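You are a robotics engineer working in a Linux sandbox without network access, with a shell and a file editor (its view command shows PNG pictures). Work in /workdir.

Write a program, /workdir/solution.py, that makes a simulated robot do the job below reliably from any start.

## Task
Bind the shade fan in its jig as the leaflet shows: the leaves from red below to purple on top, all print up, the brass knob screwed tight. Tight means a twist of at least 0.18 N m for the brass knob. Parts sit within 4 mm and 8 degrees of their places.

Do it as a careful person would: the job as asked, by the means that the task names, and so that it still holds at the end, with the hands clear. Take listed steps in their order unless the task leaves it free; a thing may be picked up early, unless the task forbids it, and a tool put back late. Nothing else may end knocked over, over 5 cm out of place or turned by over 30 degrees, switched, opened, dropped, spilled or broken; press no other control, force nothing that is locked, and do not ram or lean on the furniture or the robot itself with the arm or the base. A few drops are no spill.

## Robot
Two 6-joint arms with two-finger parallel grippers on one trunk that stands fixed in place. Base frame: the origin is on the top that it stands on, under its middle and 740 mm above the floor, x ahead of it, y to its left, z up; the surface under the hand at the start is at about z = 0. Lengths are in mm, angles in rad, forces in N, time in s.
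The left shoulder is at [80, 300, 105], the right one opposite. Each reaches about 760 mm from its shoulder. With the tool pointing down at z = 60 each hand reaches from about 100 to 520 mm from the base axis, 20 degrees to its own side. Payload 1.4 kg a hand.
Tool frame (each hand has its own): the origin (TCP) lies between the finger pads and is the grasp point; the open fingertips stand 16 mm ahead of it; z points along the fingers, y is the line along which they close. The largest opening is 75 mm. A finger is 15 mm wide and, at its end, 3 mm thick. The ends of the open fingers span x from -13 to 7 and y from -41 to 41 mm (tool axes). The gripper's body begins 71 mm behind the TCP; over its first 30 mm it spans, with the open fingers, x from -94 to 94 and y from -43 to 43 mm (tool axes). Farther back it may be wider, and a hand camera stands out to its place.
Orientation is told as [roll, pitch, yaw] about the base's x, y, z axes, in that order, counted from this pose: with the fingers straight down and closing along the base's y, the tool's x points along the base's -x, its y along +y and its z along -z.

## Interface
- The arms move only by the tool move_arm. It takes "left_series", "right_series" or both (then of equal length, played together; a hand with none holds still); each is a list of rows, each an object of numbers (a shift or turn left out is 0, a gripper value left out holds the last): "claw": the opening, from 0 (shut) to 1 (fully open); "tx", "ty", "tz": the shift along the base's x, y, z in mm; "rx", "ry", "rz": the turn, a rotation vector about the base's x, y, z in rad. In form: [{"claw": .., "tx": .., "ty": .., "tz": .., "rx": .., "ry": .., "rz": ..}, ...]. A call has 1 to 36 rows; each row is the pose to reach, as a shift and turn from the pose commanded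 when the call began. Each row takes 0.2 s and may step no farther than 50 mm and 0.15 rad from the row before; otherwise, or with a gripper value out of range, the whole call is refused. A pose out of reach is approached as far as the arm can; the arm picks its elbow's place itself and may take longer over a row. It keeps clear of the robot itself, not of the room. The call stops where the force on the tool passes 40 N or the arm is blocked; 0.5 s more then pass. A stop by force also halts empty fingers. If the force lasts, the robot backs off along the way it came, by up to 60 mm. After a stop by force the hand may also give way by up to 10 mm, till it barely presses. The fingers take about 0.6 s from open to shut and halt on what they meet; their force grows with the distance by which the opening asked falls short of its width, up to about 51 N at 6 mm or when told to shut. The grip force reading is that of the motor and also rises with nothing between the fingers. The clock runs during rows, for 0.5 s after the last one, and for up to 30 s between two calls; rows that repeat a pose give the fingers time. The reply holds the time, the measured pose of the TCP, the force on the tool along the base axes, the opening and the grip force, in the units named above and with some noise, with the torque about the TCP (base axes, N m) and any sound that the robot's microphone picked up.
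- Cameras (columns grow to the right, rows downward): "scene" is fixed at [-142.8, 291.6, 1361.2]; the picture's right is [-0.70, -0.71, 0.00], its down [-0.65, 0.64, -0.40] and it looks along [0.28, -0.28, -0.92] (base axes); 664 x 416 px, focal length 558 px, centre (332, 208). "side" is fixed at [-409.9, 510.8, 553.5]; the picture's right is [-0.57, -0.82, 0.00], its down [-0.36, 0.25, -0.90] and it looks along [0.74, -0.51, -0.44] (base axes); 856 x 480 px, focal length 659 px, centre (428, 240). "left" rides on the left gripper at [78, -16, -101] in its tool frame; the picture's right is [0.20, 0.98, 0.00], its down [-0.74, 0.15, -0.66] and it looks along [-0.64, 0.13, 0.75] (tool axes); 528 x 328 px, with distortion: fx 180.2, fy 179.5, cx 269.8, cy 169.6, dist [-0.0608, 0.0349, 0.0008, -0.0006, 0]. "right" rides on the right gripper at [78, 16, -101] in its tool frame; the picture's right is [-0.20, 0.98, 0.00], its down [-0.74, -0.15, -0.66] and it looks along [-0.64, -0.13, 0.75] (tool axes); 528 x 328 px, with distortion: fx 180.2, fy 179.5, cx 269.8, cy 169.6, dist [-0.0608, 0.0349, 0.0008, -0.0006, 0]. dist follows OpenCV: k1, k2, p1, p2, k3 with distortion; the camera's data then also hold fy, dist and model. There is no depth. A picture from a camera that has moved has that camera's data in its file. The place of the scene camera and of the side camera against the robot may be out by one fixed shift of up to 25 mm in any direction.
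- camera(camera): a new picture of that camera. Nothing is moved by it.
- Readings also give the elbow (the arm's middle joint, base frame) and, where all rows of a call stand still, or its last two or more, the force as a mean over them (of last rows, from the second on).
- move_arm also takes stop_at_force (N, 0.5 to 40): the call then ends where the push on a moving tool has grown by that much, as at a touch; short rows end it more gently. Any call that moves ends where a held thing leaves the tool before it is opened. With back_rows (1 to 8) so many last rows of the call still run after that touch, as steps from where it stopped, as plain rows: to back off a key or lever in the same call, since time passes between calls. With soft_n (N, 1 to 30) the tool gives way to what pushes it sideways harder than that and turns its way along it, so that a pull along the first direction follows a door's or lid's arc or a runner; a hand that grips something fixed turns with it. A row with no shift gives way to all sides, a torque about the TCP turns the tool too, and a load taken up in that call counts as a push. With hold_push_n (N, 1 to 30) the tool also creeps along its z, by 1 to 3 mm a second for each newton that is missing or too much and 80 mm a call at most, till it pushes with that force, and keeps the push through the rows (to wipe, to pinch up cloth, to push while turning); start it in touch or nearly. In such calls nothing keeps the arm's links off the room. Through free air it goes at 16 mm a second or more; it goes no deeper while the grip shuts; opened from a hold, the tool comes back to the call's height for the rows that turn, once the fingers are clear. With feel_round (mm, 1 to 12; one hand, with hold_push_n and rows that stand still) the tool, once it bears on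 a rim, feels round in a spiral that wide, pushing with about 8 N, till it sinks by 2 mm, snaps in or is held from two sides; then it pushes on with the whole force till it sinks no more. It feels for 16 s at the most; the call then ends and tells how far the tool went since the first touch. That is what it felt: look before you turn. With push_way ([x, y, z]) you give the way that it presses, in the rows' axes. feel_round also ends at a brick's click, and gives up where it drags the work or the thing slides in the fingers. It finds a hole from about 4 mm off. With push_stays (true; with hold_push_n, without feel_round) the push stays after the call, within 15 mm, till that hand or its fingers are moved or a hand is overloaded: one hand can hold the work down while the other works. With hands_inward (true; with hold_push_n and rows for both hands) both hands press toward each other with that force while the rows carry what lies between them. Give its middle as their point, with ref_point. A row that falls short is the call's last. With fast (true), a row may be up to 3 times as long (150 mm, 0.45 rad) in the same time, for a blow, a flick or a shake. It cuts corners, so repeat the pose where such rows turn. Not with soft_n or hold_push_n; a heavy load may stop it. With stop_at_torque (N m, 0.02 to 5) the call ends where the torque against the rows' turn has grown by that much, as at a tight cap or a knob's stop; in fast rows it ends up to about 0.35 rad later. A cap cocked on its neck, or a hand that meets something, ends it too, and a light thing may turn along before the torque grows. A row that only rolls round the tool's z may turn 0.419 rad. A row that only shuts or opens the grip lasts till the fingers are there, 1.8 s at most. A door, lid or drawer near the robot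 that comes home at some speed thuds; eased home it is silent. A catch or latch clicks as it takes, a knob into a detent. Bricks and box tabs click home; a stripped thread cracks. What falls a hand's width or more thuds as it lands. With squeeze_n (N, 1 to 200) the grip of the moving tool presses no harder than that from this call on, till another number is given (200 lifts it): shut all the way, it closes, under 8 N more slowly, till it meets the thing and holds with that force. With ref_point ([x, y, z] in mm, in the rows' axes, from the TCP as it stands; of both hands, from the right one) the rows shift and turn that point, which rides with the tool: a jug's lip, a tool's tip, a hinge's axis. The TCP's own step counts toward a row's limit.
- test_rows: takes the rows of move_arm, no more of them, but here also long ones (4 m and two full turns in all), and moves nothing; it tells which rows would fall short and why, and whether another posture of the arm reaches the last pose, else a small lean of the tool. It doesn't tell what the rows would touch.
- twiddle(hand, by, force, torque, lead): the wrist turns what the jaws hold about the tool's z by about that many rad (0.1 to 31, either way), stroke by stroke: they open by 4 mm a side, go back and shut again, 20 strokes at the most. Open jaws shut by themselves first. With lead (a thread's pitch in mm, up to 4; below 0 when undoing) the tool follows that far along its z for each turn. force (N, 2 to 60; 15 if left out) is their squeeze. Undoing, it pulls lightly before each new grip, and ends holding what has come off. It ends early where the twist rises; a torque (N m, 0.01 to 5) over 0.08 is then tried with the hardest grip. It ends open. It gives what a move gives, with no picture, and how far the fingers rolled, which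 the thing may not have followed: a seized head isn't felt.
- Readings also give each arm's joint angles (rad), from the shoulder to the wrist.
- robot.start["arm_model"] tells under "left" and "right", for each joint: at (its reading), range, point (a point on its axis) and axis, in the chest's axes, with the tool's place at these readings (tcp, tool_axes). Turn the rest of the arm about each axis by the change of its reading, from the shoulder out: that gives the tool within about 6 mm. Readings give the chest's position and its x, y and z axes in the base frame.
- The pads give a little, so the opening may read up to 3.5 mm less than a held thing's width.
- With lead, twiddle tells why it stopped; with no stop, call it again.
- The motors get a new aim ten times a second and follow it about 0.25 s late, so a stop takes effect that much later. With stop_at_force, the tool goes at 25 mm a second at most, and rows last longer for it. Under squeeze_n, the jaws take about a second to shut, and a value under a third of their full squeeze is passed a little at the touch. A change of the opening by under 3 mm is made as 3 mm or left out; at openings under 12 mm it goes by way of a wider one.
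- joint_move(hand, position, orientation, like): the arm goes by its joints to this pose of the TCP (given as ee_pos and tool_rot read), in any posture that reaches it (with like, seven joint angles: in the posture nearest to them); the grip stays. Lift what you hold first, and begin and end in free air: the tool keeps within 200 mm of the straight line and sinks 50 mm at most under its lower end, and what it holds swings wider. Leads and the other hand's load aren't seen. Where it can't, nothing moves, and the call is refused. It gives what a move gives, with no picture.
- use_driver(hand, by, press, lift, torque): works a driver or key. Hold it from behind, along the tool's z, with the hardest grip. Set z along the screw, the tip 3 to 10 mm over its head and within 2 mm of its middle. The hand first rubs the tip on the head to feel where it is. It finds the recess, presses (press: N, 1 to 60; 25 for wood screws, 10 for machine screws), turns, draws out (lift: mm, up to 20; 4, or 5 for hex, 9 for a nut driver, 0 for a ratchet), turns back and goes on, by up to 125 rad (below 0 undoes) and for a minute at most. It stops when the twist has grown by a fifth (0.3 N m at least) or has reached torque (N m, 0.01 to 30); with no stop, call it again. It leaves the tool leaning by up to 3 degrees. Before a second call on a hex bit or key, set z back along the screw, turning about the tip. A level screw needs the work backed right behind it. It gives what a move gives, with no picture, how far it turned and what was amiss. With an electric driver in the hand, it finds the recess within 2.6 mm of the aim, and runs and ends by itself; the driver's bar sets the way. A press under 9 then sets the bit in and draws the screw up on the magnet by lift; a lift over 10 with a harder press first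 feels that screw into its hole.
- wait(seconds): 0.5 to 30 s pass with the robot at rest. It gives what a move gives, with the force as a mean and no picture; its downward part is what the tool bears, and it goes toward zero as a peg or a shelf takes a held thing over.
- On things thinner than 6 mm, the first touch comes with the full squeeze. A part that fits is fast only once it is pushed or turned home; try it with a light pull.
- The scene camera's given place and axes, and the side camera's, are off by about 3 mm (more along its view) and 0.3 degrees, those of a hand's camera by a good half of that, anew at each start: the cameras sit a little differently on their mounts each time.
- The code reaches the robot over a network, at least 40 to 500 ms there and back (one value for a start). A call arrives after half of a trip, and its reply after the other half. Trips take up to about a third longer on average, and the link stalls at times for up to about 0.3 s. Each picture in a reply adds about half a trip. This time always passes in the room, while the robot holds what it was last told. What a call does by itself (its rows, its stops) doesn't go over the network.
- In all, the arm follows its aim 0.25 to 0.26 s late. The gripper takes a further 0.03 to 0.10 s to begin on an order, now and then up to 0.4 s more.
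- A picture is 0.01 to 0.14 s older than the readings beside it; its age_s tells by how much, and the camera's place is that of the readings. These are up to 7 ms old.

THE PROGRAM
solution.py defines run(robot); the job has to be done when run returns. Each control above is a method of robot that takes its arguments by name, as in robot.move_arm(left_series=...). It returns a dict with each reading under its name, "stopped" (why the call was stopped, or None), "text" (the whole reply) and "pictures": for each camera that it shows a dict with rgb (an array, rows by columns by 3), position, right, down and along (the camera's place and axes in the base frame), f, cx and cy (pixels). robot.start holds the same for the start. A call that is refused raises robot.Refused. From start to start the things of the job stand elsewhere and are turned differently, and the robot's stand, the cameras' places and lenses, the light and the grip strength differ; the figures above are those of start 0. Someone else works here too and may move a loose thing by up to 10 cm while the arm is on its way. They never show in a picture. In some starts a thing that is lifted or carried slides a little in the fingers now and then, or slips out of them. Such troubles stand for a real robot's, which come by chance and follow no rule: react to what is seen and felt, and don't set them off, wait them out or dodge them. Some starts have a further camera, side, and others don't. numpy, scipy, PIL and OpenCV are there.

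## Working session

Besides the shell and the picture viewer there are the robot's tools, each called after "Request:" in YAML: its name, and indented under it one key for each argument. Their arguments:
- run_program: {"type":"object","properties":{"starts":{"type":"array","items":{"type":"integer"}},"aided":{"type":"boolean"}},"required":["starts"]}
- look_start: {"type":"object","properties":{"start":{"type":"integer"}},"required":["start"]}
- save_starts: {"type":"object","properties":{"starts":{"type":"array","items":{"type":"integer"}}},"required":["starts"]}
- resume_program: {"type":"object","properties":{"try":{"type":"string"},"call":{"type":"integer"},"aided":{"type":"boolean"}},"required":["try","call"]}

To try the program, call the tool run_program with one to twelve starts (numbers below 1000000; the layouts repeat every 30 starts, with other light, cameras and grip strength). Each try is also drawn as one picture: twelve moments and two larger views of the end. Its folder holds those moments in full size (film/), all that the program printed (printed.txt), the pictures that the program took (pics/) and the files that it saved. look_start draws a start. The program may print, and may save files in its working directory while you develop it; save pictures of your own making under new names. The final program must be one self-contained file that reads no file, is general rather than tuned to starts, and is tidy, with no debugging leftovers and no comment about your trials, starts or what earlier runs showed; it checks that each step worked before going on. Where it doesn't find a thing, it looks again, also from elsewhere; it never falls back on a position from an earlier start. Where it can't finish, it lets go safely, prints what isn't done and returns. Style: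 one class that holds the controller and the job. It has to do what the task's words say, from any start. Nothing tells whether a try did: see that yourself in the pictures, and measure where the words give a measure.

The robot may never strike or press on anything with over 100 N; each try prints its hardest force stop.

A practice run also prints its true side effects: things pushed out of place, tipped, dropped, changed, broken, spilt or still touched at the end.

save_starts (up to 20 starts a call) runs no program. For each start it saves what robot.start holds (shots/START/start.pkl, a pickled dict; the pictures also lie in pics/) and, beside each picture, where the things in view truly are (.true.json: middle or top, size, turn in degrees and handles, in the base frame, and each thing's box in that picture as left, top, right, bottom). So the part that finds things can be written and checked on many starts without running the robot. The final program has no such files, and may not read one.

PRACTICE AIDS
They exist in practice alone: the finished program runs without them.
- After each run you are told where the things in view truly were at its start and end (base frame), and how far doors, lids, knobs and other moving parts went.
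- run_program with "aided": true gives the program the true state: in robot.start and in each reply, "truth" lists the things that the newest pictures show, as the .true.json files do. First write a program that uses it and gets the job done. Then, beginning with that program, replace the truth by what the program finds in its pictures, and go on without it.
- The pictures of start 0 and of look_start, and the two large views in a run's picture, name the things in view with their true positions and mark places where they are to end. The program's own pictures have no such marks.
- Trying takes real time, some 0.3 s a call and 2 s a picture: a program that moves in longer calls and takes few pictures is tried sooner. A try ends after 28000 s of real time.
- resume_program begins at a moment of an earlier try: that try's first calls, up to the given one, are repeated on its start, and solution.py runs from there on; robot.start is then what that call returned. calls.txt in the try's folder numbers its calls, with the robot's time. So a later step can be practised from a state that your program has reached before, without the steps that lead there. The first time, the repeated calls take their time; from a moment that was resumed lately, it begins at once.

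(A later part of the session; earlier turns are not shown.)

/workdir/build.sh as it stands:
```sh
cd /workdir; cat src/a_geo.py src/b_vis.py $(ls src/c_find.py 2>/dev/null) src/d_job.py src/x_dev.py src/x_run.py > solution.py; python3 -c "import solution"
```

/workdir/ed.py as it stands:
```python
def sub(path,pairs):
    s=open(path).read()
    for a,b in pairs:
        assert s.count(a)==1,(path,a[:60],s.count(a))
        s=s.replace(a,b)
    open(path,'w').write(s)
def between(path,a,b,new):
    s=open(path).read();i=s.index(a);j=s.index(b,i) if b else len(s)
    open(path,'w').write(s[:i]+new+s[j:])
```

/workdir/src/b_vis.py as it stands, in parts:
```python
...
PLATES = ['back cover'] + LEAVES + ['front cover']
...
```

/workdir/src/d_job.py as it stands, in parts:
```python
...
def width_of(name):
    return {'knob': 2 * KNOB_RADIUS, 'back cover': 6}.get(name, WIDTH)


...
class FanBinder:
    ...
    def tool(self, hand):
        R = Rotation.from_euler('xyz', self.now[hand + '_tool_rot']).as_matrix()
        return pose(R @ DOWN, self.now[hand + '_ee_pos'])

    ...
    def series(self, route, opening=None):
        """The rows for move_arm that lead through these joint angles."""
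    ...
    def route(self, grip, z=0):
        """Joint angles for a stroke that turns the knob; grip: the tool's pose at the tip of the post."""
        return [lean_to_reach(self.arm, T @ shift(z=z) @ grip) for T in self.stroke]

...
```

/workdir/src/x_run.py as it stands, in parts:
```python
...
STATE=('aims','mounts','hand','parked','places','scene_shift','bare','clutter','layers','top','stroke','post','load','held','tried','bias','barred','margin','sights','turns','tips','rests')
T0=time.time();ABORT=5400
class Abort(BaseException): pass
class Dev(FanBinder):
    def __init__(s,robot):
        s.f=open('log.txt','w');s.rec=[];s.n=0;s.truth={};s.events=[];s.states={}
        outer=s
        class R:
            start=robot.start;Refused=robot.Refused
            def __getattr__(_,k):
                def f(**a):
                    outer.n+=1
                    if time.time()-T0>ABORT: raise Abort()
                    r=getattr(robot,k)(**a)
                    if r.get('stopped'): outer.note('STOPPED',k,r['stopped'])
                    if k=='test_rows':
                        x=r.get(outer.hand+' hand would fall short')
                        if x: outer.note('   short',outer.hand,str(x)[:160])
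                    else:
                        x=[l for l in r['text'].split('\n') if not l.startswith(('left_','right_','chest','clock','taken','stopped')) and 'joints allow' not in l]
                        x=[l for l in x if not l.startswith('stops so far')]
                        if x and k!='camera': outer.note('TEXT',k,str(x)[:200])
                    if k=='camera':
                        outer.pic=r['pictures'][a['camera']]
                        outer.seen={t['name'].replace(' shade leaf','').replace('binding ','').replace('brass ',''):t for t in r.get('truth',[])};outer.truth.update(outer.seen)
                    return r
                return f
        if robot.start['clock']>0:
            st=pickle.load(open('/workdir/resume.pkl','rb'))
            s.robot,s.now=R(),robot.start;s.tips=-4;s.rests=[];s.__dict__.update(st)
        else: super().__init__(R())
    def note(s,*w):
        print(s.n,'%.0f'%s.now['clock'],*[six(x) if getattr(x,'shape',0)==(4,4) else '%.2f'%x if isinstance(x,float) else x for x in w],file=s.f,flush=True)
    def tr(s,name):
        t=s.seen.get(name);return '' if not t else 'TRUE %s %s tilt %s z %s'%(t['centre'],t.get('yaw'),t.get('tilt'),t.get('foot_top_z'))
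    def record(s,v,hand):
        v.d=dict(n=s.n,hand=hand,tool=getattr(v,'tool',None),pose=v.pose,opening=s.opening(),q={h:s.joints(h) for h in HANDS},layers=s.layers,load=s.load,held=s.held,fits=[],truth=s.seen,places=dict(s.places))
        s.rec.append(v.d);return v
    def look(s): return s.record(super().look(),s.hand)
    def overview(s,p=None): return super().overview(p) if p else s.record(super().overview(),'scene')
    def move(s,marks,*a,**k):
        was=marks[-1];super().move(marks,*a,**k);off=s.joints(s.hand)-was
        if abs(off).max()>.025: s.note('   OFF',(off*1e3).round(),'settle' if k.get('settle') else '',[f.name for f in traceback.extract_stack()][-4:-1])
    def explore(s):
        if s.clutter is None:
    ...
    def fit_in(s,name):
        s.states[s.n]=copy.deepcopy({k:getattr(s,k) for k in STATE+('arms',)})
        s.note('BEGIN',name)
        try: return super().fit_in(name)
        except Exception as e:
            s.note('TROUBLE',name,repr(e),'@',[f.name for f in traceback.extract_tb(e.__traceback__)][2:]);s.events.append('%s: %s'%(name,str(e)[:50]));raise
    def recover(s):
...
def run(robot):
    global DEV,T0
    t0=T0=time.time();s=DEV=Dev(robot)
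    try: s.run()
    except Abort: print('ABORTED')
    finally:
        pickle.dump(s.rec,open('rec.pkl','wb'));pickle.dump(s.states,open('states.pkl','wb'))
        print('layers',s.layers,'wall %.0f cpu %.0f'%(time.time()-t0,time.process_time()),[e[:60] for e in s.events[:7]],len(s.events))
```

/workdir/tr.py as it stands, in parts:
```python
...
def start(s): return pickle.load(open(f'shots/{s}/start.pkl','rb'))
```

Request:
run_program:
  starts: [1001,1012,1023,1034,1045,1056,1067,1078,1089,1100,1111,1122]

```text
start 1001: the program ran to its end; ended at 1280 s after 855 calls; force stops 0; side effects: none; picture: runs/029_start1001/film.png
truly, at the start (base frame, mm): binding jig middle [305.0, -120.0, 32.0], turned -90.0 degrees; back cover middle [162.0, -52.0, 22.0], turned 68.0 degrees; red shade leaf middle [382.0, 123.0, 16.0], turned -93.0 degrees; orange shade leaf middle [356.0, -353.0, 16.0], turned -95.0 degrees; yellow shade leaf middle [209.0, -338.0, 16.0], turned -94.0 degrees; green shade leaf middle [308.0, 125.0, 16.0], turned -91.0 degrees; teal shade leaf middle [160.0, 130.0, 16.0], turned -90.0 degrees; blue shade leaf middle [282.0, -346.0, 16.0], turned -99.0 degrees; purple shade leaf middle [429.0, -361.0, 16.0], turned -97.0 degrees; front cover middle [234.0, 128.0, 16.0], turned -94.0 degrees; brass knob middle [194.0, -217.0, 7.0], turned -56.0 degrees; leaf rest middle [319.0, -349.0, 7.0], turned -96.0 degrees; tape cuttings box middle [575.0, 335.0, 35.0], turned -90.0 degrees; cover rest middle [410.0, -120.0, 7.0], turned -90.0 degrees; leaf rest middle [271.0, 127.0, 7.0], turned -92.0 degrees; leaflet middle [596.0, -135.0, 133.0], turned -86.0 degrees
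truly, at the end (base frame, mm): binding jig middle [305.0, -120.0, 32.0], turned -90.0 degrees; back cover middle [305.0, -119.0, 44.0], turned -91.0 degrees; red shade leaf middle [306.0, -119.0, 28.0], turned -90.0 degrees; orange shade leaf middle [305.0, -120.0, 32.0], turned -91.0 degrees; yellow shade leaf middle [305.0, -120.0, 36.0], turned -91.0 degrees; green shade leaf middle [305.0, -119.0, 40.0], turned -91.0 degrees; teal shade leaf middle [305.0, -118.0, 44.0], turned -91.0 degrees; blue shade leaf middle [305.0, -120.0, 48.0], turned -91.0 degrees; purple shade leaf middle [305.0, -120.0, 52.0], turned -91.0 degrees; front cover middle [305.0, -119.0, 56.0], turned -91.0 degrees; brass knob middle [306.0, -55.0, 64.0], turned 70.0 degrees; leaf rest middle [319.0, -349.0, 7.0], turned -96.0 degrees

start 1012: the program ran to its end; ended at 1010 s after 678 calls; force stops 0; side effects: none; picture: runs/029_start1012/film.png
truly, at the start (base frame, mm): binding jig middle [305.0, -220.0, 32.0], turned -90.0 degrees; back cover middle [164.0, -255.0, 22.0], turned -87.0 degrees; red shade leaf middle [388.0, 75.0, 16.0], turned -70.0 degrees; orange shade leaf middle [305.0, -493.0, 16.0], turned -76.0 degrees; yellow shade leaf middle [161.0, -528.0, 16.0], turned -75.0 degrees; green shade leaf middle [319.0, 48.0, 16.0], turned -68.0 degrees; teal shade leaf middle [181.0, -6.0, 16.0], turned -67.0 degrees; blue shade leaf middle [233.0, -511.0, 16.0], turned -80.0 degrees; purple shade leaf middle [377.0, -476.0, 16.0], turned -78.0 degrees; front cover middle [250.0, 21.0, 16.0], turned -71.0 degrees; brass knob middle [166.0, -158.0, 7.0], turned 129.0 degrees; cover rest middle [410.0, -220.0, 7.0], turned -90.0 degrees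; tape cuttings box middle [575.0, 235.0, 35.0], turned -90.0 degrees; leaflet middle [601.0, -205.0, 133.0], turned -91.0 degrees; leaf rest middle [269.0, -502.0, 7.0], turned -77.0 degrees; leaf rest middle [284.0, 34.0, 7.0], turned -69.0 degrees
truly, at the end (base frame, mm): binding jig middle [305.0, -220.0, 32.0], turned -90.0 degrees; back cover middle [305.0, -220.0, 44.0], turned -91.0 degrees; red shade leaf middle [305.0, -220.0, 28.0], turned -91.0 degrees; orange shade leaf middle [305.0, -220.0, 32.0], turned -91.0 degrees; yellow shade leaf middle [305.0, -221.0, 36.0], turned -91.0 degrees; green shade leaf middle [305.0, -220.0, 40.0], turned -90.0 degrees; teal shade leaf middle [305.0, -219.0, 44.0], turned -90.0 degrees; blue shade leaf middle [305.0, -221.0, 48.0], turned -90.0 degrees; purple shade leaf middle [304.0, -220.0, 52.0], turned -90.0 degrees; front cover middle [305.0, -220.0, 56.0], turned -90.0 degrees; brass knob middle [305.0, -156.0, 64.0], turned -137.0 degrees; leaf rest middle [269.0, -502.0, 7.0], turned -77.0 degrees

start 1023: the program ran to its end; ended at 953 s after 645 calls; force stops 0; side effects: none; picture: runs/029_start1023/film.png
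truly, at the start (base frame, mm): binding jig middle [229.0, -180.0, 32.0], turned 159.0 degrees; back cover middle [448.0, -237.0, 29.0], turned -112.0 degrees; red shade leaf middle [415.0, 33.0, 16.0], turned -83.0 degrees; orange shade leaf middle [349.0, -389.0, 16.0], turned -93.0 degrees; yellow shade leaf middle [202.0, -378.0, 16.0], turned -92.0 degrees; green shade leaf middle [342.0, 23.0, 16.0], turned -81.0 degrees; teal shade leaf middle [195.0, 3.0, 16.0], turned -80.0 degrees; blue shade leaf middle [275.0, -383.0, 16.0], turned -97.0 degrees; purple shade leaf middle [423.0, -395.0, 16.0], turned -95.0 degrees; front cover middle [268.0, 13.0, 16.0], turned -84.0 degrees; brass knob middle [256.0, -560.0, 7.0], turned 151.0 degrees; leaf rest middle [312.0, -386.0, 7.0], turned -94.0 degrees; cover rest middle [414.0, -158.0, 7.0], turned -94.0 degrees; tape cuttings box middle [575.0, 235.0, 35.0], turned -90.0 degrees; leaflet middle [619.0, -212.0, 133.0], turned -90.0 degrees; leaf rest middle [305.0, 18.0, 7.0], turned -82.0 degrees
truly, at the end (base frame, mm): binding jig middle [229.0, -180.0, 32.0], turned 159.0 degrees; back cover middle [228.0, -180.0, 44.0], turned 157.0 degrees; red shade leaf middle [228.0, -180.0, 28.0], turned 158.0 degrees; orange shade leaf middle [229.0, -180.0, 32.0], turned 158.0 degrees; yellow shade leaf middle [227.0, -180.0, 36.0], turned 158.0 degrees; green shade leaf middle [227.0, -180.0, 40.0], turned 158.0 degrees; teal shade leaf middle [227.0, -180.0, 44.0], turned 158.0 degrees; blue shade leaf middle [228.0, -180.0, 48.0], turned 158.0 degrees; purple shade leaf middle [227.0, -180.0, 52.0], turned 158.0 degrees; front cover middle [227.0, -180.0, 56.0], turned 158.0 degrees; brass knob middle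 [287.0, -204.0, 64.0], turned -159.0 degrees; leaf rest middle [312.0, -386.0, 7.0], turned -94.0 degrees

start 1034: the program ran to its end; ended at 1273 s after 799 calls; force stops 0; side effects: none; picture: runs/029_start1034/film.png
truly, at the start (base frame, mm): binding jig middle [309.0, -148.0, 32.0], turned 89.0 degrees; back cover middle [156.0, -67.0, 22.0], turned -102.0 degrees; red shade leaf middle [410.0, 148.0, 16.0], turned -88.0 degrees; orange shade leaf middle [350.0, -407.0, 16.0], turned -104.0 degrees; yellow shade leaf middle [208.0, -368.0, 16.0], turned -103.0 degrees; green shade leaf middle [336.0, 143.0, 16.0], turned -86.0 degrees; teal shade leaf middle [188.0, 135.0, 16.0], turned -85.0 degrees; blue shade leaf middle [279.0, -388.0, 16.0], turned -108.0 degrees; purple shade leaf middle [422.0, -427.0, 16.0], turned -106.0 degrees; front cover middle [262.0, 139.0, 16.0], turned -89.0 degrees; brass knob middle [193.0, -244.0, 7.0], turned -19.0 degrees; leaf rest middle [315.0, -397.0, 7.0], turned -105.0 degrees; tape cuttings box middle [575.0, 335.0, 35.0], turned -90.0 degrees; cover rest middle [410.0, -120.0, 7.0], turned -90.0 degrees; leaf rest middle [299.0, 141.0, 7.0], turned -87.0 degrees; leaflet middle [601.0, -92.0, 133.0], turned -85.0 degrees
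truly, at the end (base frame, mm): binding jig middle [309.0, -148.0, 32.0], turned 88.0 degrees; back cover middle [309.0, -147.0, 44.0], turned 87.0 degrees; red shade leaf middle [308.0, -147.0, 28.0], turned 88.0 degrees; orange shade leaf middle [308.0, -147.0, 32.0], turned 88.0 degrees; yellow shade leaf middle [308.0, -147.0, 36.0], turned 88.0 degrees; green shade leaf middle [308.0, -147.0, 40.0], turned 88.0 degrees; teal shade leaf middle [308.0, -147.0, 44.0], turned 88.0 degrees; blue shade leaf middle [308.0, -148.0, 48.0], turned 88.0 degrees; purple shade leaf middle [308.0, -147.0, 52.0], turned 88.0 degrees; front cover middle [309.0, -147.0, 56.0], turned 87.0 degrees; brass knob middle [306.0, -211.0, 64.0], turned -58.0 degrees; leaf rest middle [315.0, -397.0, 7.0], turned -105.0 degrees

start 1045: the program ran to its end; ended at 1309 s after 787 calls; force stops 0; side effects: none; picture: runs/029_start1045/film.png
truly, at the start (base frame, mm): binding jig middle [305.0, -120.0, 32.0], turned -90.0 degrees; back cover middle [439.0, -202.0, 34.0], turned 77.0 degrees; red shade leaf middle [402.0, 117.0, 16.0], turned -92.0 degrees; orange shade leaf middle [362.0, -360.0, 16.0], turned -92.0 degrees; yellow shade leaf middle [215.0, -353.0, 16.0], turned -91.0 degrees; green shade leaf middle [328.0, 119.0, 16.0], turned -90.0 degrees; teal shade leaf middle [180.0, 122.0, 16.0], turned -89.0 degrees; blue shade leaf middle [288.0, -357.0, 16.0], turned -96.0 degrees; purple shade leaf middle [436.0, -364.0, 16.0], turned -94.0 degrees; front cover middle [254.0, 120.0, 16.0], turned -93.0 degrees; brass knob middle [167.0, -71.0, 7.0], turned 30.0 degrees; leaf rest middle [325.0, -358.0, 7.0], turned -93.0 degrees; tape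 cuttings box middle [575.0, 335.0, 35.0], turned -90.0 degrees; cover rest middle [421.0, -127.0, 7.0], turned -93.0 degrees; leaf rest middle [291.0, 119.0, 7.0], turned -91.0 degrees; leaflet middle [609.0, -117.0, 133.0], turned -87.0 degrees
truly, at the end (base frame, mm): binding jig middle [305.0, -120.0, 32.0], turned -90.0 degrees; back cover middle [305.0, -121.0, 44.0], turned -91.0 degrees; red shade leaf middle [305.0, -121.0, 28.0], turned -91.0 degrees; orange shade leaf middle [305.0, -121.0, 32.0], turned -90.0 degrees; yellow shade leaf middle [305.0, -120.0, 36.0], turned -91.0 degrees; green shade leaf middle [305.0, -120.0, 40.0], turned -90.0 degrees; teal shade leaf middle [305.0, -121.0, 44.0], turned -90.0 degrees; blue shade leaf middle [305.0, -121.0, 48.0], turned -90.0 degrees; purple shade leaf middle [305.0, -121.0, 52.0], turned -90.0 degrees; front cover middle [305.0, -120.0, 56.0], turned -91.0 degrees; brass knob middle [306.0, -57.0, 64.0], turned 25.0 degrees; leaf rest middle [325.0, -358.0, 7.0], turned -93.0 degrees

start 1056: the program ran to its end; ended at 1220 s after 750 calls; force stops 0; side effects: none; picture: runs/029_start1056/film.png
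truly, at the start (base frame, mm): binding jig middle [305.0, -120.0, 32.0], turned -90.0 degrees; back cover middle [466.0, -165.0, 22.0], turned 89.0 degrees; red shade leaf middle [373.0, 107.0, 16.0], turned -93.0 degrees; orange shade leaf middle [341.0, -393.0, 16.0], turned -71.0 degrees; yellow shade leaf middle [200.0, -438.0, 16.0], turned -70.0 degrees; green shade leaf middle [299.0, 110.0, 16.0], turned -91.0 degrees; teal shade leaf middle [151.0, 115.0, 16.0], turned -90.0 degrees; blue shade leaf middle [271.0, -416.0, 16.0], turned -75.0 degrees; purple shade leaf middle [412.0, -370.0, 16.0], turned -73.0 degrees; front cover middle [225.0, 113.0, 16.0], turned -94.0 degrees; brass knob middle [103.0, -100.0, 7.0], turned -116.0 degrees; leaf rest middle [306.0, -404.0, 7.0], turned -72.0 degrees; tape cuttings box middle [575.0, 335.0, 35.0], turned -90.0 degrees; cover rest middle [410.0, -120.0, 7.0], turned -90.0 degrees; leaf rest middle [262.0, 111.0, 7.0], turned -92.0 degrees; leaflet middle [614.0, -123.0, 133.0], turned -88.0 degrees
truly, at the end (base frame, mm): binding jig middle [305.0, -120.0, 32.0], turned -90.0 degrees; back cover middle [304.0, -120.0, 44.0], turned -90.0 degrees; red shade leaf middle [305.0, -120.0, 28.0], turned -90.0 degrees; orange shade leaf middle [305.0, -120.0, 32.0], turned -90.0 degrees; yellow shade leaf middle [304.0, -121.0, 36.0], turned -90.0 degrees; green shade leaf middle [304.0, -119.0, 40.0], turned -90.0 degrees; teal shade leaf middle [304.0, -121.0, 44.0], turned -90.0 degrees; blue shade leaf middle [304.0, -121.0, 48.0], turned -90.0 degrees; purple shade leaf middle [305.0, -121.0, 52.0], turned -90.0 degrees; front cover middle [305.0, -119.0, 56.0], turned -90.0 degrees; brass knob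 middle [305.0, -56.0, 64.0], turned -67.0 degrees; leaf rest middle [306.0, -404.0, 7.0], turned -72.0 degrees

start 1067: the program ran to its end; ended at 1132 s after 741 calls; force stops 0; side effects: none; picture: runs/029_start1067/film.png
truly, at the start (base frame, mm): binding jig middle [305.0, -120.0, 32.0], turned -90.0 degrees; back cover middle [424.0, -170.0, 36.0], turned -98.0 degrees; red shade leaf middle [328.0, 158.0, 16.0], turned -78.0 degrees; orange shade leaf middle [343.0, -372.0, 16.0], turned -75.0 degrees; yellow shade leaf middle [200.0, -409.0, 16.0], turned -74.0 degrees; green shade leaf middle [256.0, 141.0, 16.0], turned -76.0 degrees; teal shade leaf middle [112.0, 107.0, 16.0], turned -75.0 degrees; blue shade leaf middle [271.0, -391.0, 16.0], turned -79.0 degrees; purple shade leaf middle [415.0, -354.0, 16.0], turned -77.0 degrees; front cover middle [184.0, 124.0, 16.0], turned -79.0 degrees; brass knob middle [187.0, -208.0, 7.0], turned 19.0 degrees; leaf rest middle [307.0, -382.0, 7.0], turned -76.0 degrees; cover rest middle [424.0, -170.0, 7.0], turned -98.0 degrees; tape cuttings box middle [575.0, 335.0, 35.0], turned -90.0 degrees; leaf rest middle [220.0, 132.0, 7.0], turned -77.0 degrees; leaflet middle [596.0, -106.0, 133.0], turned -88.0 degrees
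truly, at the end (base frame, mm): binding jig middle [305.0, -120.0, 32.0], turned -90.0 degrees; back cover middle [305.0, -120.0, 44.0], turned -90.0 degrees; red shade leaf middle [305.0, -120.0, 28.0], turned -90.0 degrees; orange shade leaf middle [305.0, -120.0, 32.0], turned -90.0 degrees; yellow shade leaf middle [305.0, -120.0, 36.0], turned -90.0 degrees; green shade leaf middle [305.0, -120.0, 40.0], turned -90.0 degrees; teal shade leaf middle [305.0, -119.0, 44.0], turned -90.0 degrees; blue shade leaf middle [305.0, -120.0, 48.0], turned -90.0 degrees; purple shade leaf middle [305.0, -120.0, 52.0], turned -90.0 degrees; front cover middle [305.0, -120.0, 56.0], turned -90.0 degrees; brass knob middle [305.0, -56.0, 64.0], turned 151.0 degrees; leaf rest middle [307.0, -382.0, 7.0], turned -76.0 degrees

start 1078: the program ran to its end; ended at 1254 s after 696 calls; force stops 0; side effects: none; picture: runs/029_start1078/film.png
truly, at the start (base frame, mm): binding jig middle [301.0, -146.0, 32.0], turned -93.0 degrees; back cover middle [201.0, -187.0, 22.0], turned -86.0 degrees; red shade leaf middle [437.0, 118.0, 16.0], turned -84.0 degrees; orange shade leaf middle [311.0, -394.0, 16.0], turned -77.0 degrees; yellow shade leaf middle [166.0, -425.0, 16.0], turned -76.0 degrees; green shade leaf middle [363.0, 109.0, 16.0], turned -82.0 degrees; teal shade leaf middle [217.0, 90.0, 16.0], turned -81.0 degrees; blue shade leaf middle [238.0, -410.0, 16.0], turned -81.0 degrees; purple shade leaf middle [383.0, -379.0, 16.0], turned -79.0 degrees; front cover middle [290.0, 99.0, 16.0], turned -85.0 degrees; brass knob middle [454.0, -270.0, 7.0], turned -158.0 degrees; tape cuttings box middle [575.0, 335.0, 35.0], turned -90.0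 degrees; leaf rest middle [275.0, -402.0, 7.0], turned -78.0 degrees; cover rest middle [410.0, -120.0, 7.0], turned -90.0 degrees; leaf rest middle [327.0, 104.0, 7.0], turned -83.0 degrees; dye lot cards box middle [615.0, -465.0, 30.0], turned -90.0 degrees
truly, at the end (base frame, mm): binding jig middle [301.0, -146.0, 32.0], turned -93.0 degrees; back cover middle [301.0, -145.0, 44.0], turned -94.0 degrees; red shade leaf middle [302.0, -146.0, 28.0], turned -93.0 degrees; orange shade leaf middle [301.0, -145.0, 32.0], turned -94.0 degrees; yellow shade leaf middle [301.0, -146.0, 36.0], turned -94.0 degrees; green shade leaf middle [302.0, -146.0, 40.0], turned -94.0 degrees; teal shade leaf middle [302.0, -146.0, 44.0], turned -94.0 degrees; blue shade leaf middle [302.0, -146.0, 48.0], turned -94.0 degrees; purple shade leaf middle [301.0, -146.0, 52.0], turned -94.0 degrees; front cover middle [301.0, -146.0, 56.0], turned -94.0 degrees; brass knob middle [306.0, -81.0, 64.0], turned -156.0 degrees; leaf rest middle [274.0, -402.0, 7.0], turned -78.0 degrees

start 1089: the program ran to its end; ended at 1515 s after 871 calls; force stops 0; side effects: none; picture: runs/029_start1089/film.png
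truly, at the start (base frame, mm): binding jig middle [254.0, 444.0, 32.0], turned 20.0 degrees; back cover middle [246.0, 294.0, 22.0], turned -7.0 degrees; red shade leaf middle [414.0, 633.0, 16.0], turned -90.0 degrees; orange shade leaf middle [360.0, 121.0, 16.0], turned -91.0 degrees; yellow shade leaf middle [212.0, 126.0, 16.0], turned -90.0 degrees; green shade leaf middle [340.0, 632.0, 16.0], turned -88.0 degrees; teal shade leaf middle [192.0, 630.0, 16.0], turned -87.0 degrees; blue shade leaf middle [286.0, 123.0, 16.0], turned -95.0 degrees; purple shade leaf middle [434.0, 118.0, 16.0], turned -93.0 degrees; front cover middle [266.0, 631.0, 16.0], turned -91.0 degrees; brass knob middle [92.0, 171.0, 7.0], turned -134.0 degrees; teal t-shirt middle [429.0, -350.0, 2.0], its own corners (two of the hem, then the upper outer ends) [[660.0, -517.0, 2.0], [660.0, -184.0, 2.0], [314.0, -98.0, 3.0], [314.0, -602.0, 3.0]], the middle of its top edge [226.0, -350.0, 2.0], 100% lying open; cover rest middle [410.0, 380.0, 7.0], turned -90.0 degrees; leaf rest middle [323.0, 122.0, 7.0], turned -92.0 degrees; leaflet middle [603.0, 386.0, 133.0], turned -88.0 degrees; dye lot cards box middle [615.0, 35.0, 30.0], turned -90.0 degrees
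truly, at the end (base frame, mm): binding jig middle [254.0, 444.0, 32.0], turned 20.0 degrees; back cover middle [255.0, 444.0, 44.0], turned 19.0 degrees; red shade leaf middle [255.0, 445.0, 28.0], turned 20.0 degrees; orange shade leaf middle [255.0, 445.0, 32.0], turned 20.0 degrees; yellow shade leaf middle [255.0, 444.0, 36.0], turned 20.0 degrees; green shade leaf middle [255.0, 444.0, 40.0], turned 20.0 degrees; teal shade leaf middle [255.0, 444.0, 44.0], turned 20.0 degrees; blue shade leaf middle [255.0, 444.0, 48.0], turned 20.0 degrees; purple shade leaf middle [255.0, 444.0, 52.0], turned 20.0 degrees; front cover middle [255.0, 444.0, 56.0], turned 20.0 degrees; brass knob middle [195.0, 423.0, 64.0], turned -16.0 degrees; leaf rest middle [302.0, 632.0, 7.0], turned -89.0 degrees; cover rest middle [410.0, 380.0, 7.0], turned -90.0 degrees

start 1100: the program ran to its end; ended at 1517 s after 887 calls; force stops 0; side effects: none; picture: runs/029_start1100/film.png
truly, at the start (base frame, mm): binding jig middle [300.0, -142.0, 32.0], turned 82.0 degrees; back cover middle [406.0, -194.0, 36.0], turned -84.0 degrees; red shade leaf middle [374.0, 122.0, 16.0], turned -91.0 degrees; orange shade leaf middle [353.0, -383.0, 16.0], turned -87.0 degrees; yellow shade leaf middle [205.0, -387.0, 16.0], turned -86.0 degrees; green shade leaf middle [300.0, 123.0, 16.0], turned -89.0 degrees; teal shade leaf middle [152.0, 124.0, 16.0], turned -88.0 degrees; blue shade leaf middle [279.0, -385.0, 16.0], turned -91.0 degrees; purple shade leaf middle [427.0, -380.0, 16.0], turned -89.0 degrees; front cover middle [226.0, 123.0, 16.0], turned -92.0 degrees; brass knob middle [159.0, -233.0, 7.0], turned 167.0 degrees; cover rest middle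 [406.0, -194.0, 7.0], turned -84.0 degrees; leaf rest middle [316.0, -384.0, 7.0], turned -88.0 degrees; tape cuttings box middle [575.0, 335.0, 35.0], turned -90.0 degrees; leaf rest middle [263.0, 123.0, 7.0], turned -90.0 degrees; dye lot cards box middle [615.0, -465.0, 30.0], turned -90.0 degrees
truly, at the end (base frame, mm): binding jig middle [300.0, -142.0, 32.0], turned 82.0 degrees; back cover middle [300.0, -143.0, 44.0], turned 81.0 degrees; red shade leaf middle [300.0, -142.0, 28.0], turned 82.0 degrees; orange shade leaf middle [301.0, -143.0, 32.0], turned 82.0 degrees; yellow shade leaf middle [300.0, -143.0, 36.0], turned 82.0 degrees; green shade leaf middle [300.0, -143.0, 40.0], turned 82.0 degrees; teal shade leaf middle [300.0, -143.0, 44.0], turned 82.0 degrees; blue shade leaf middle [300.0, -143.0, 48.0], turned 82.0 degrees; purple shade leaf middle [300.0, -143.0, 52.0], turned 82.0 degrees; front cover middle [300.0, -143.0, 56.0], turned 82.0 degrees; brass knob middle [291.0, -206.0, 64.0], turned 142.0 degrees; leaf rest middle [316.0, -384.0, 7.0], turned -88.0 degrees

start 1111: the program ran to its end; ended at 1331 s after 852 calls; force stops 0; side effects: none; picture: runs/029_start1111/film.png
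truly, at the start (base frame, mm): binding jig middle [305.0, -120.0, 32.0], turned -90.0 degrees; back cover middle [445.0, -90.0, 32.0], turned -66.0 degrees; red shade leaf middle [406.0, 156.0, 16.0], turned -88.0 degrees; orange shade leaf middle [346.0, -410.0, 16.0], turned -107.0 degrees; yellow shade leaf middle [205.0, -365.0, 16.0], turned -106.0 degrees; green shade leaf middle [332.0, 153.0, 16.0], turned -86.0 degrees; teal shade leaf middle [184.0, 146.0, 16.0], turned -85.0 degrees; blue shade leaf middle [275.0, -388.0, 16.0], turned -111.0 degrees; purple shade leaf middle [416.0, -433.0, 16.0], turned -109.0 degrees; front cover middle [258.0, 150.0, 16.0], turned -89.0 degrees; brass knob middle [393.0, -218.0, 7.0], turned 177.0 degrees; leaf rest middle [310.0, -399.0, 7.0], turned -108.0 degrees; tape cuttings box middle [575.0, 335.0, 35.0], turned -90.0 degrees; leaf rest middle [295.0, 151.0, 7.0], turned -87.0 degrees; cover rest middle [412.0, -90.0, 7.0], turned -93.0 degrees; leaflet middle [609.0, -120.0, 133.0], turned -90.0 degrees
truly, at the end (base frame, mm): binding jig middle [305.0, -120.0, 32.0], turned -90.0 degrees; back cover middle [305.0, -120.0, 44.0], turned -91.0 degrees; red shade leaf middle [305.0, -120.0, 28.0], turned -91.0 degrees; orange shade leaf middle [305.0, -120.0, 32.0], turned -91.0 degrees; yellow shade leaf middle [305.0, -121.0, 36.0], turned -91.0 degrees; green shade leaf middle [306.0, -119.0, 40.0], turned -91.0 degrees; teal shade leaf middle [306.0, -121.0, 44.0], turned -91.0 degrees; blue shade leaf middle [305.0, -121.0, 48.0], turned -90.0 degrees; purple shade leaf middle [305.0, -121.0, 52.0], turned -90.0 degrees; front cover middle [306.0, -119.0, 56.0], turned -91.0 degrees; brass knob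 middle [306.0, -56.0, 64.0], turned 170.0 degrees; leaf rest middle [311.0, -399.0, 7.0], turned -108.0 degrees

start 1122: the program ran to its end; ended at 1425 s after 699 calls; force stops 0; side effects: none; picture: runs/029_start1122/film.png
truly, at the start (base frame, mm): binding jig middle [293.0, -134.0, 32.0], turned -99.0 degrees; back cover middle [451.0, -57.0, 30.0], turned 112.0 degrees; red shade leaf middle [361.0, 126.0, 16.0], turned -86.0 degrees; orange shade leaf middle [317.0, -390.0, 16.0], turned -96.0 degrees; yellow shade leaf middle [170.0, -372.0, 16.0], turned -95.0 degrees; green shade leaf middle [287.0, 119.0, 16.0], turned -84.0 degrees; teal shade leaf middle [140.0, 105.0, 16.0], turned -83.0 degrees; blue shade leaf middle [244.0, -381.0, 16.0], turned -100.0 degrees; purple shade leaf middle [390.0, -399.0, 16.0], turned -98.0 degrees; front cover middle [214.0, 112.0, 16.0], turned -87.0 degrees; brass knob middle [194.0, -127.0, 7.0], turned 153.0 degrees; leaf rest middle [280.0, -385.0, 7.0], turned -97.0 degrees; tape cuttings box middle [575.0, 335.0, 35.0], turned -90.0 degrees; cover rest middle [422.0, -126.0, 7.0], turned -78.0 degrees; leaf rest middle [251.0, 116.0, 7.0], turned -85.0 degrees; dye lot cards box middle [615.0, -465.0, 30.0], turned -90.0 degrees
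truly, at the end (base frame, mm): binding jig middle [293.0, -134.0, 32.0], turned -99.0 degrees; back cover middle [292.0, -135.0, 44.0], turned -100.0 degrees; red shade leaf middle [293.0, -135.0, 28.0], turned -100.0 degrees; orange shade leaf middle [293.0, -135.0, 32.0], turned -100.0 degrees; yellow shade leaf middle [293.0, -134.0, 36.0], turned -100.0 degrees; green shade leaf middle [293.0, -134.0, 40.0], turned -100.0 degrees; teal shade leaf middle [293.0, -135.0, 44.0], turned -100.0 degrees; blue shade leaf middle [293.0, -135.0, 48.0], turned -99.0 degrees; purple shade leaf middle [293.0, -134.0, 52.0], turned -99.0 degrees; front cover middle [293.0, -135.0, 56.0], turned -99.0 degrees; brass knob middle [303.0, -71.0, 64.0], turned 115.0 degrees; leaf rest middle [280.0, -385.0, 7.0], turned -97.0 degrees
```

```bash
cd /workdir; ls runs/029_start1001; for d in runs/029_*; do echo $d $(wc -c < $d/printed.txt) $(cat $d/printed.txt | head -3); done; tail -22 runs/029_start1001/calls.txt | cut -c1-260
```

```text
calls.txt
film
film.png
pics
printed.txt
solution.py
runs/029_start1001 0
runs/029_start1012 0
runs/029_start1023 0
runs/029_start1034 0
runs/029_start1045 0
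runs/029_start1056 0
runs/029_start1067 0
runs/029_start1078 0
runs/029_start1089 0
runs/029_start1100 0
runs/029_start1111 0
runs/029_start1122 0
834 1249.6 s move_arm
835 1250.8 s move_arm
836 1252.0 s move_arm
837 1253.2 s move_arm
838 1254.4 s move_arm
839 1255.6 s move_arm
840 1256.8 s move_arm
841 1258.0 s move_arm
842 1259.2 s move_arm
843 1260.4 s move_arm
844 1261.6 s move_arm
845 1262.8 s move_arm
846 1264.0 s move_arm
847 1265.2 s move_arm
848 1266.5 s move_arm
849 1267.7 s move_arm
850 1268.5 s move_arm
851 1268.6 s camera
852 1269.7 s move_arm
853 1270.9 s move_arm
854 1272.1 s move_arm
855 1279.7 s move_arm
```

View /workdir/runs/029_start1001/film.png

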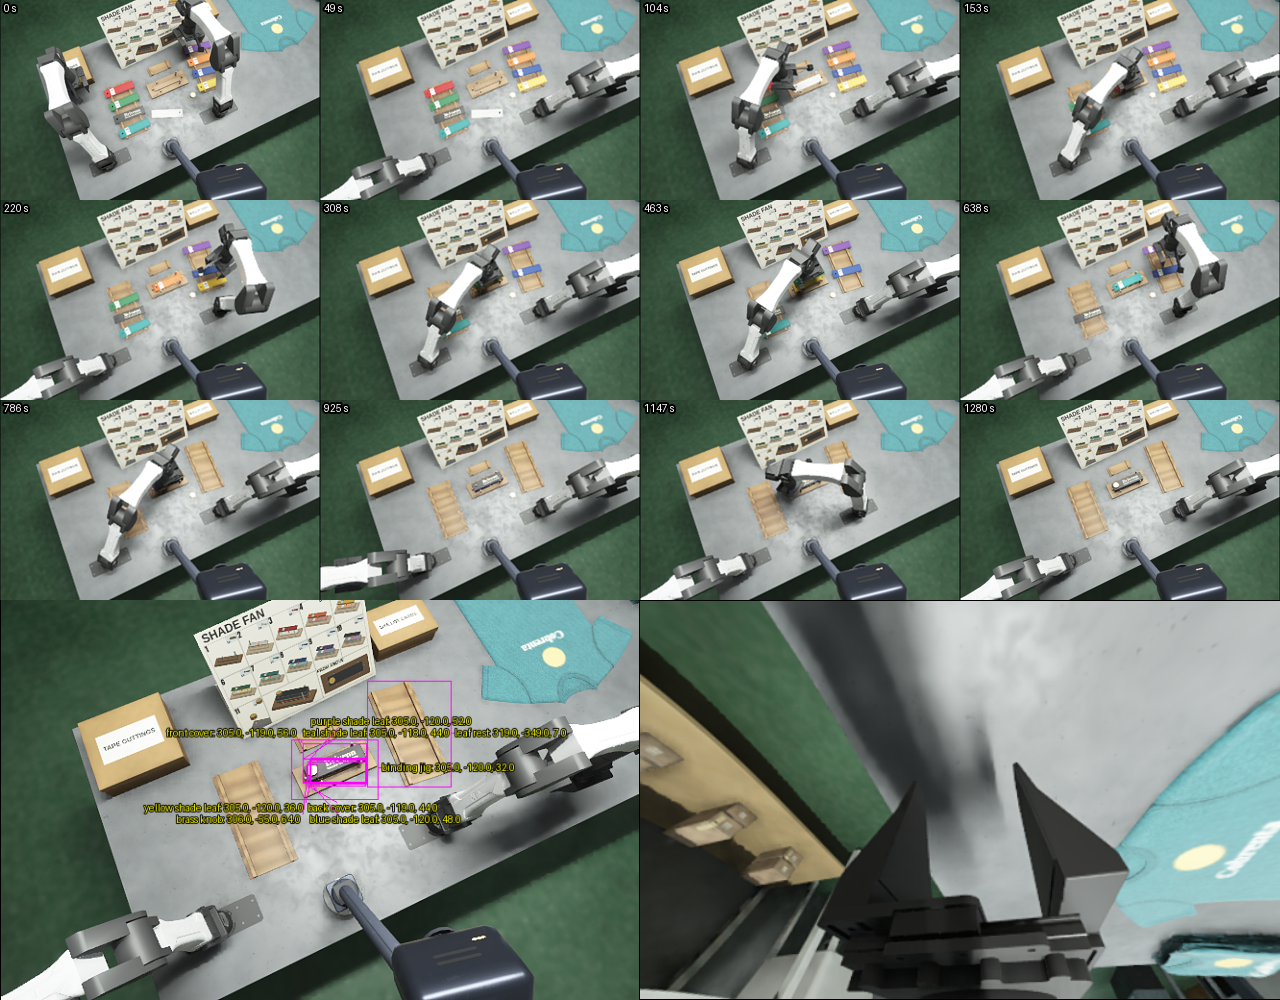

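```bash
cd /workdir && for d in runs/028_*; do echo "== $d"; grep -v "   fit" $d/log.txt | awk '/torque grew/{printf "\n  [stop] "} /   twist/{printf "%s/%s ", $4,$6} /TIGHTEN/{printf "=> %s %s %s %s\n", $4,$5,$6,$7} /KNOB/{k=$0} END{print "  " substr(k,1,110)}' | tail -n +2 | grep -v '^$' | cut -c1-230; done
```

```text
== runs/028_start24
  [stop] 0.07/1.21 0.19/1.20 0.23/1.19 0.30/1.18 0.25/1.16 0.23/1.14 0.27/1.12 0.31/1.11 0.31/1.09 0.30/1.07 0.37/1.06 => True 0.33 26.60 0.20
  584 868 KNOB 1.67 turns 40.23 TRUE [317.0, 319.0, 64.0] -84.0 tilt 0 z [58.0, 71.0] TRUE [255.0, 307.0, 32.0] 
== runs/028_start25
  [stop] 0.05/-1.16 0.11/-1.16 0.21/-1.16 0.26/-1.15 0.34/-1.13 0.33/-1.11 0.37/-1.09 => True 0.35 27.00 0.10
  672 966 KNOB 0.58 turns 37.80 TRUE [306.0, -57.0, 64.0] 118.0 tilt 0 z [58.0, 71.0] TRUE [305.0, -120.0, 32.0]
== runs/028_start27
  [stop] 0.03/-1.23 0.04/-1.22 0.19/-1.22 0.24/-1.21 0.25/-1.19 0.28/-1.17 0.29/-1.16 0.27/-1.13 0.39/-1.12 => True 0.34 26.40 0.17
  1205 1669 KNOB 0.70 turns 37.80 TRUE [258.0, -29.0, 64.0] 109.0 tilt 0 z [58.0, 71.0] TRUE [195.0, -37.0, 32.0
== runs/028_start28
  [stop] 0.01/-1.17 0.09/-1.17 0.15/-1.16 0.20/-1.14 0.20/-1.12 0.21/-1.10 0.19/-1.09 0.21/-1.07 0.24/-1.05 0.24/-1.03 0.27/-1.02 0.25/-1.00 0.31/-0.98 0.29/-0.96 0.31/-0.95 0.33/-0.93 => False 0.33 26.50 0.33
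  [stop] 0.02/-1.24 0.17/-1.23 0.21/-1.23 0.31/-1.22 0.34/-1.20 => True 0.33 27.00 0.06
  760 1371 KNOB -0.38 turns 40.64 TRUE [306.0, -83.0, 64.0] -35.0 tilt 0 z [58.0, 71.0] TRUE [301.0, -146.0, 32.
== runs/028_start3
  [stop] 0.04/-1.20 0.10/-1.20 0.20/-1.19 0.26/-1.17 0.30/-1.16 0.29/-1.15 0.26/-1.13 0.32/-1.11 0.32/-1.09 0.29/-1.08 0.33/-1.06 0.34/-1.03 0.35/-1.02 => True 0.34 26.30 0.21
  572 882 KNOB 1.25 turns 39.29 TRUE [287.0, -204.0, 64.0] -162.0 tilt 0 z [58.0, 71.0] TRUE [229.0, -180.0, 32.
== runs/028_start30
  [stop] 0.03/-1.09 0.05/-1.08 0.17/-1.07 0.14/-1.05 0.21/-1.04 0.24/-1.02 0.20/-1.00 0.29/-0.99 0.22/-0.97 0.24/-0.96 0.29/-0.94 0.25/-0.92 0.28/-0.90 0.28/-0.89 0.30/-0.87 0.29/-0.85 => False 0.34 26.20 0.40
  [stop] 0.05/-1.25 0.18/-1.24 0.28/-1.24 0.37/-1.23 => True 0.34 26.60 0.02
  659 1062 KNOB 1.59 turns 43.74 TRUE [298.0, -138.0, 64.0] 74.0 tilt 0 z [58.0, 71.0] TRUE [237.0, -124.0, 32.0
== runs/028_start34
  [stop] 0.05/-1.18 0.13/-1.17 0.20/-1.16 0.22/-1.15 0.21/-1.13 0.27/-1.11 0.24/-1.10 0.27/-1.08 0.32/-1.06 0.28/-1.04 0.28/-1.02 0.38/-1.01 => True 0.34 26.50 0.28
  702 1062 KNOB 0.01 turns 37.80 TRUE [305.0, -55.0, 64.0] -17.0 tilt 0 z [58.0, 71.0] TRUE [305.0, -120.0, 32.0
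== runs/028_start35
  [stop] 0.04/-1.23 0.08/-1.22 0.24/-1.21 0.27/-1.20 0.27/-1.18 0.31/-1.16 0.33/-1.15 0.31/-1.12 0.33/-1.11 0.36/-1.09 => True 0.34 26.80 0.16
  682 1178 KNOB 0.09 turns 39.83 TRUE [305.0, -106.0, 64.0] 71.0 tilt 0 z [58.0, 71.0] TRUE [305.0, -170.0, 32.0
== runs/028_start37
  [stop] 0.08/-1.16 0.10/-1.16 0.19/-1.15 0.20/-1.13 0.24/-1.11 0.21/-1.10 0.28/-1.08 0.24/-1.06 0.22/-1.04 0.23/-1.03 0.22/-1.01 0.30/-0.99 0.31/-0.98 0.33/-0.96 0.29/-0.94 0.31/-0.92 => False 0.35 26.20 0.36
  [stop] 0.06/-1.26 0.10/-1.25 0.18/-1.25 0.30/-1.24 0.35/-1.23 0.33/-1.21 0.39/-1.19 => True 0.35 26.90 0.09
  739 1185 KNOB -1.68 turns 37.94 TRUE [256.0, -107.0, 64.0] -179.0 tilt 0 z [58.0, 71.0] TRUE [255.0, -170.0, 3
== runs/028_start39
  [stop] 0.06/0.93 0.05/0.91 0.17/0.91 0.21/0.90 0.21/0.88 0.25/0.87 0.22/0.85 0.25/0.83 0.22/0.81 0.25/0.80 0.26/0.79 0.24/0.77 0.29/0.75 0.30/0.74 0.33/0.72 => True 0.32 26.20 0.35
  748 1096 KNOB 4.02 turns 40.50 TRUE [194.0, 423.0, 64.0] 51.0 tilt 0 z [58.0, 71.0] TRUE [254.0, 444.0, 32.0] 
== runs/028_start50
=> False 0.34 26.40 1.40
  [stop] 0.03/-0.73 0.10/-0.72 0.19/-0.71 0.16/-0.70 0.20/-0.69 0.20/-0.67 0.19/-0.65 0.19/-0.64 0.21/-0.62 0.26/-0.60 0.24/-0.59 0.23/-0.57 0.26/-0.55 0.30/-0.54 0.30/-0.52 0.28/-0.50 => False 0.34 26.20 0.76
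0.19/1.07 0.19/1.07 
  [stop] 0.04/-1.25 0.15/-1.25 0.24/-1.25 0.27/-1.23 0.32/-1.21 0.37/-1.19 => True 0.34 26.90 0.07
  745 1226 KNOB -1.03 turns 39.28 TRUE [289.0, -206.0, 64.0] -86.0 tilt 0 z [58.0, 71.0] TRUE [300.0, -142.0, 32
== runs/028_start59
  [stop] 0.00/1.24 0.06/1.23 0.15/1.22 0.16/1.20 0.07/1.18 0.16/1.16 0.18/1.15 0.17/1.13 0.20/1.11 0.23/1.10 0.23/1.08 0.27/1.07 0.26/1.05 0.28/1.03 0.32/1.02 0.30/1.00 => False 0.34 26.20 0.27
  [stop] 0.00/1.26 0.12/1.25 0.18/1.25 0.32/1.24 0.35/1.23 => True 0.34 27.00 0.04
  586 832 KNOB 1.04 turns 43.61 TRUE [306.0, 445.0, 64.0] 163.0 tilt 0 z [58.0, 71.0] TRUE [305.0, 380.0, 32.0] 
```

```bash
cd /workdir && python3 - <<'EOF'
from ed import *
sub('src/x_run.py',[
("T0=time.time();ABORT=5400","T0=time.time();ABORT=5400;INJECT=.4"),
("        else: super().__init__(R())\n","""        else: super().__init__(R())
        g=np.random.default_rng(int(np.asarray(robot.start['pictures'][list(robot.start['pictures'])[0]]['rgb']).sum())) if robot.start['clock']==0 else None
        s.doomed={n:('rise' if g.random()<.25 else 'travel',g.uniform(.25,1)) for n in PLATES+['knob'] if g is not None and g.random()<INJECT*(1.6 if n=='knob' else 1)}
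    def play(s,route,opening=None,**o):
        st=[f.name for f in traceback.extract_stack()]
        if s.load in s.doomed and s.doomed[s.load][0] in st and len(route)>2 and 'let_go' not in st:
            how,part=s.doomed.pop(s.load);k=len(route)-2 if how=='rise' else min(int(part*min(len(route),12)),len(route)-2)
            s.parked.discard(s.hand);rows=s.series(route[:k+2])
            for r in rows[s.hand+'_series'][k:]: r['claw']=(width_of(s.load)+12)/75
            s.now=s.robot.move_arm(**rows);s.aims[s.hand]=route[:k+2][-1].copy()
            super().play([s.aims[s.hand]]*3,0);s.note('INJECTED',s.load,how,k,len(route),s.tool(s.hand))
            raise RuntimeError('injected slip')
        return super().play(route,opening,**o)
"""),
("s.events.append('%s: %s'%(name,str(e)[:50]))","s.events.append('%s: %s'%(name,str(e)[-22:]))"),
("[e[:60] for e in s.events[:7]]","[e[:40] for e in s.events[:9]]"),
])
EOF
sh build.sh
```

```text
(no output)
```

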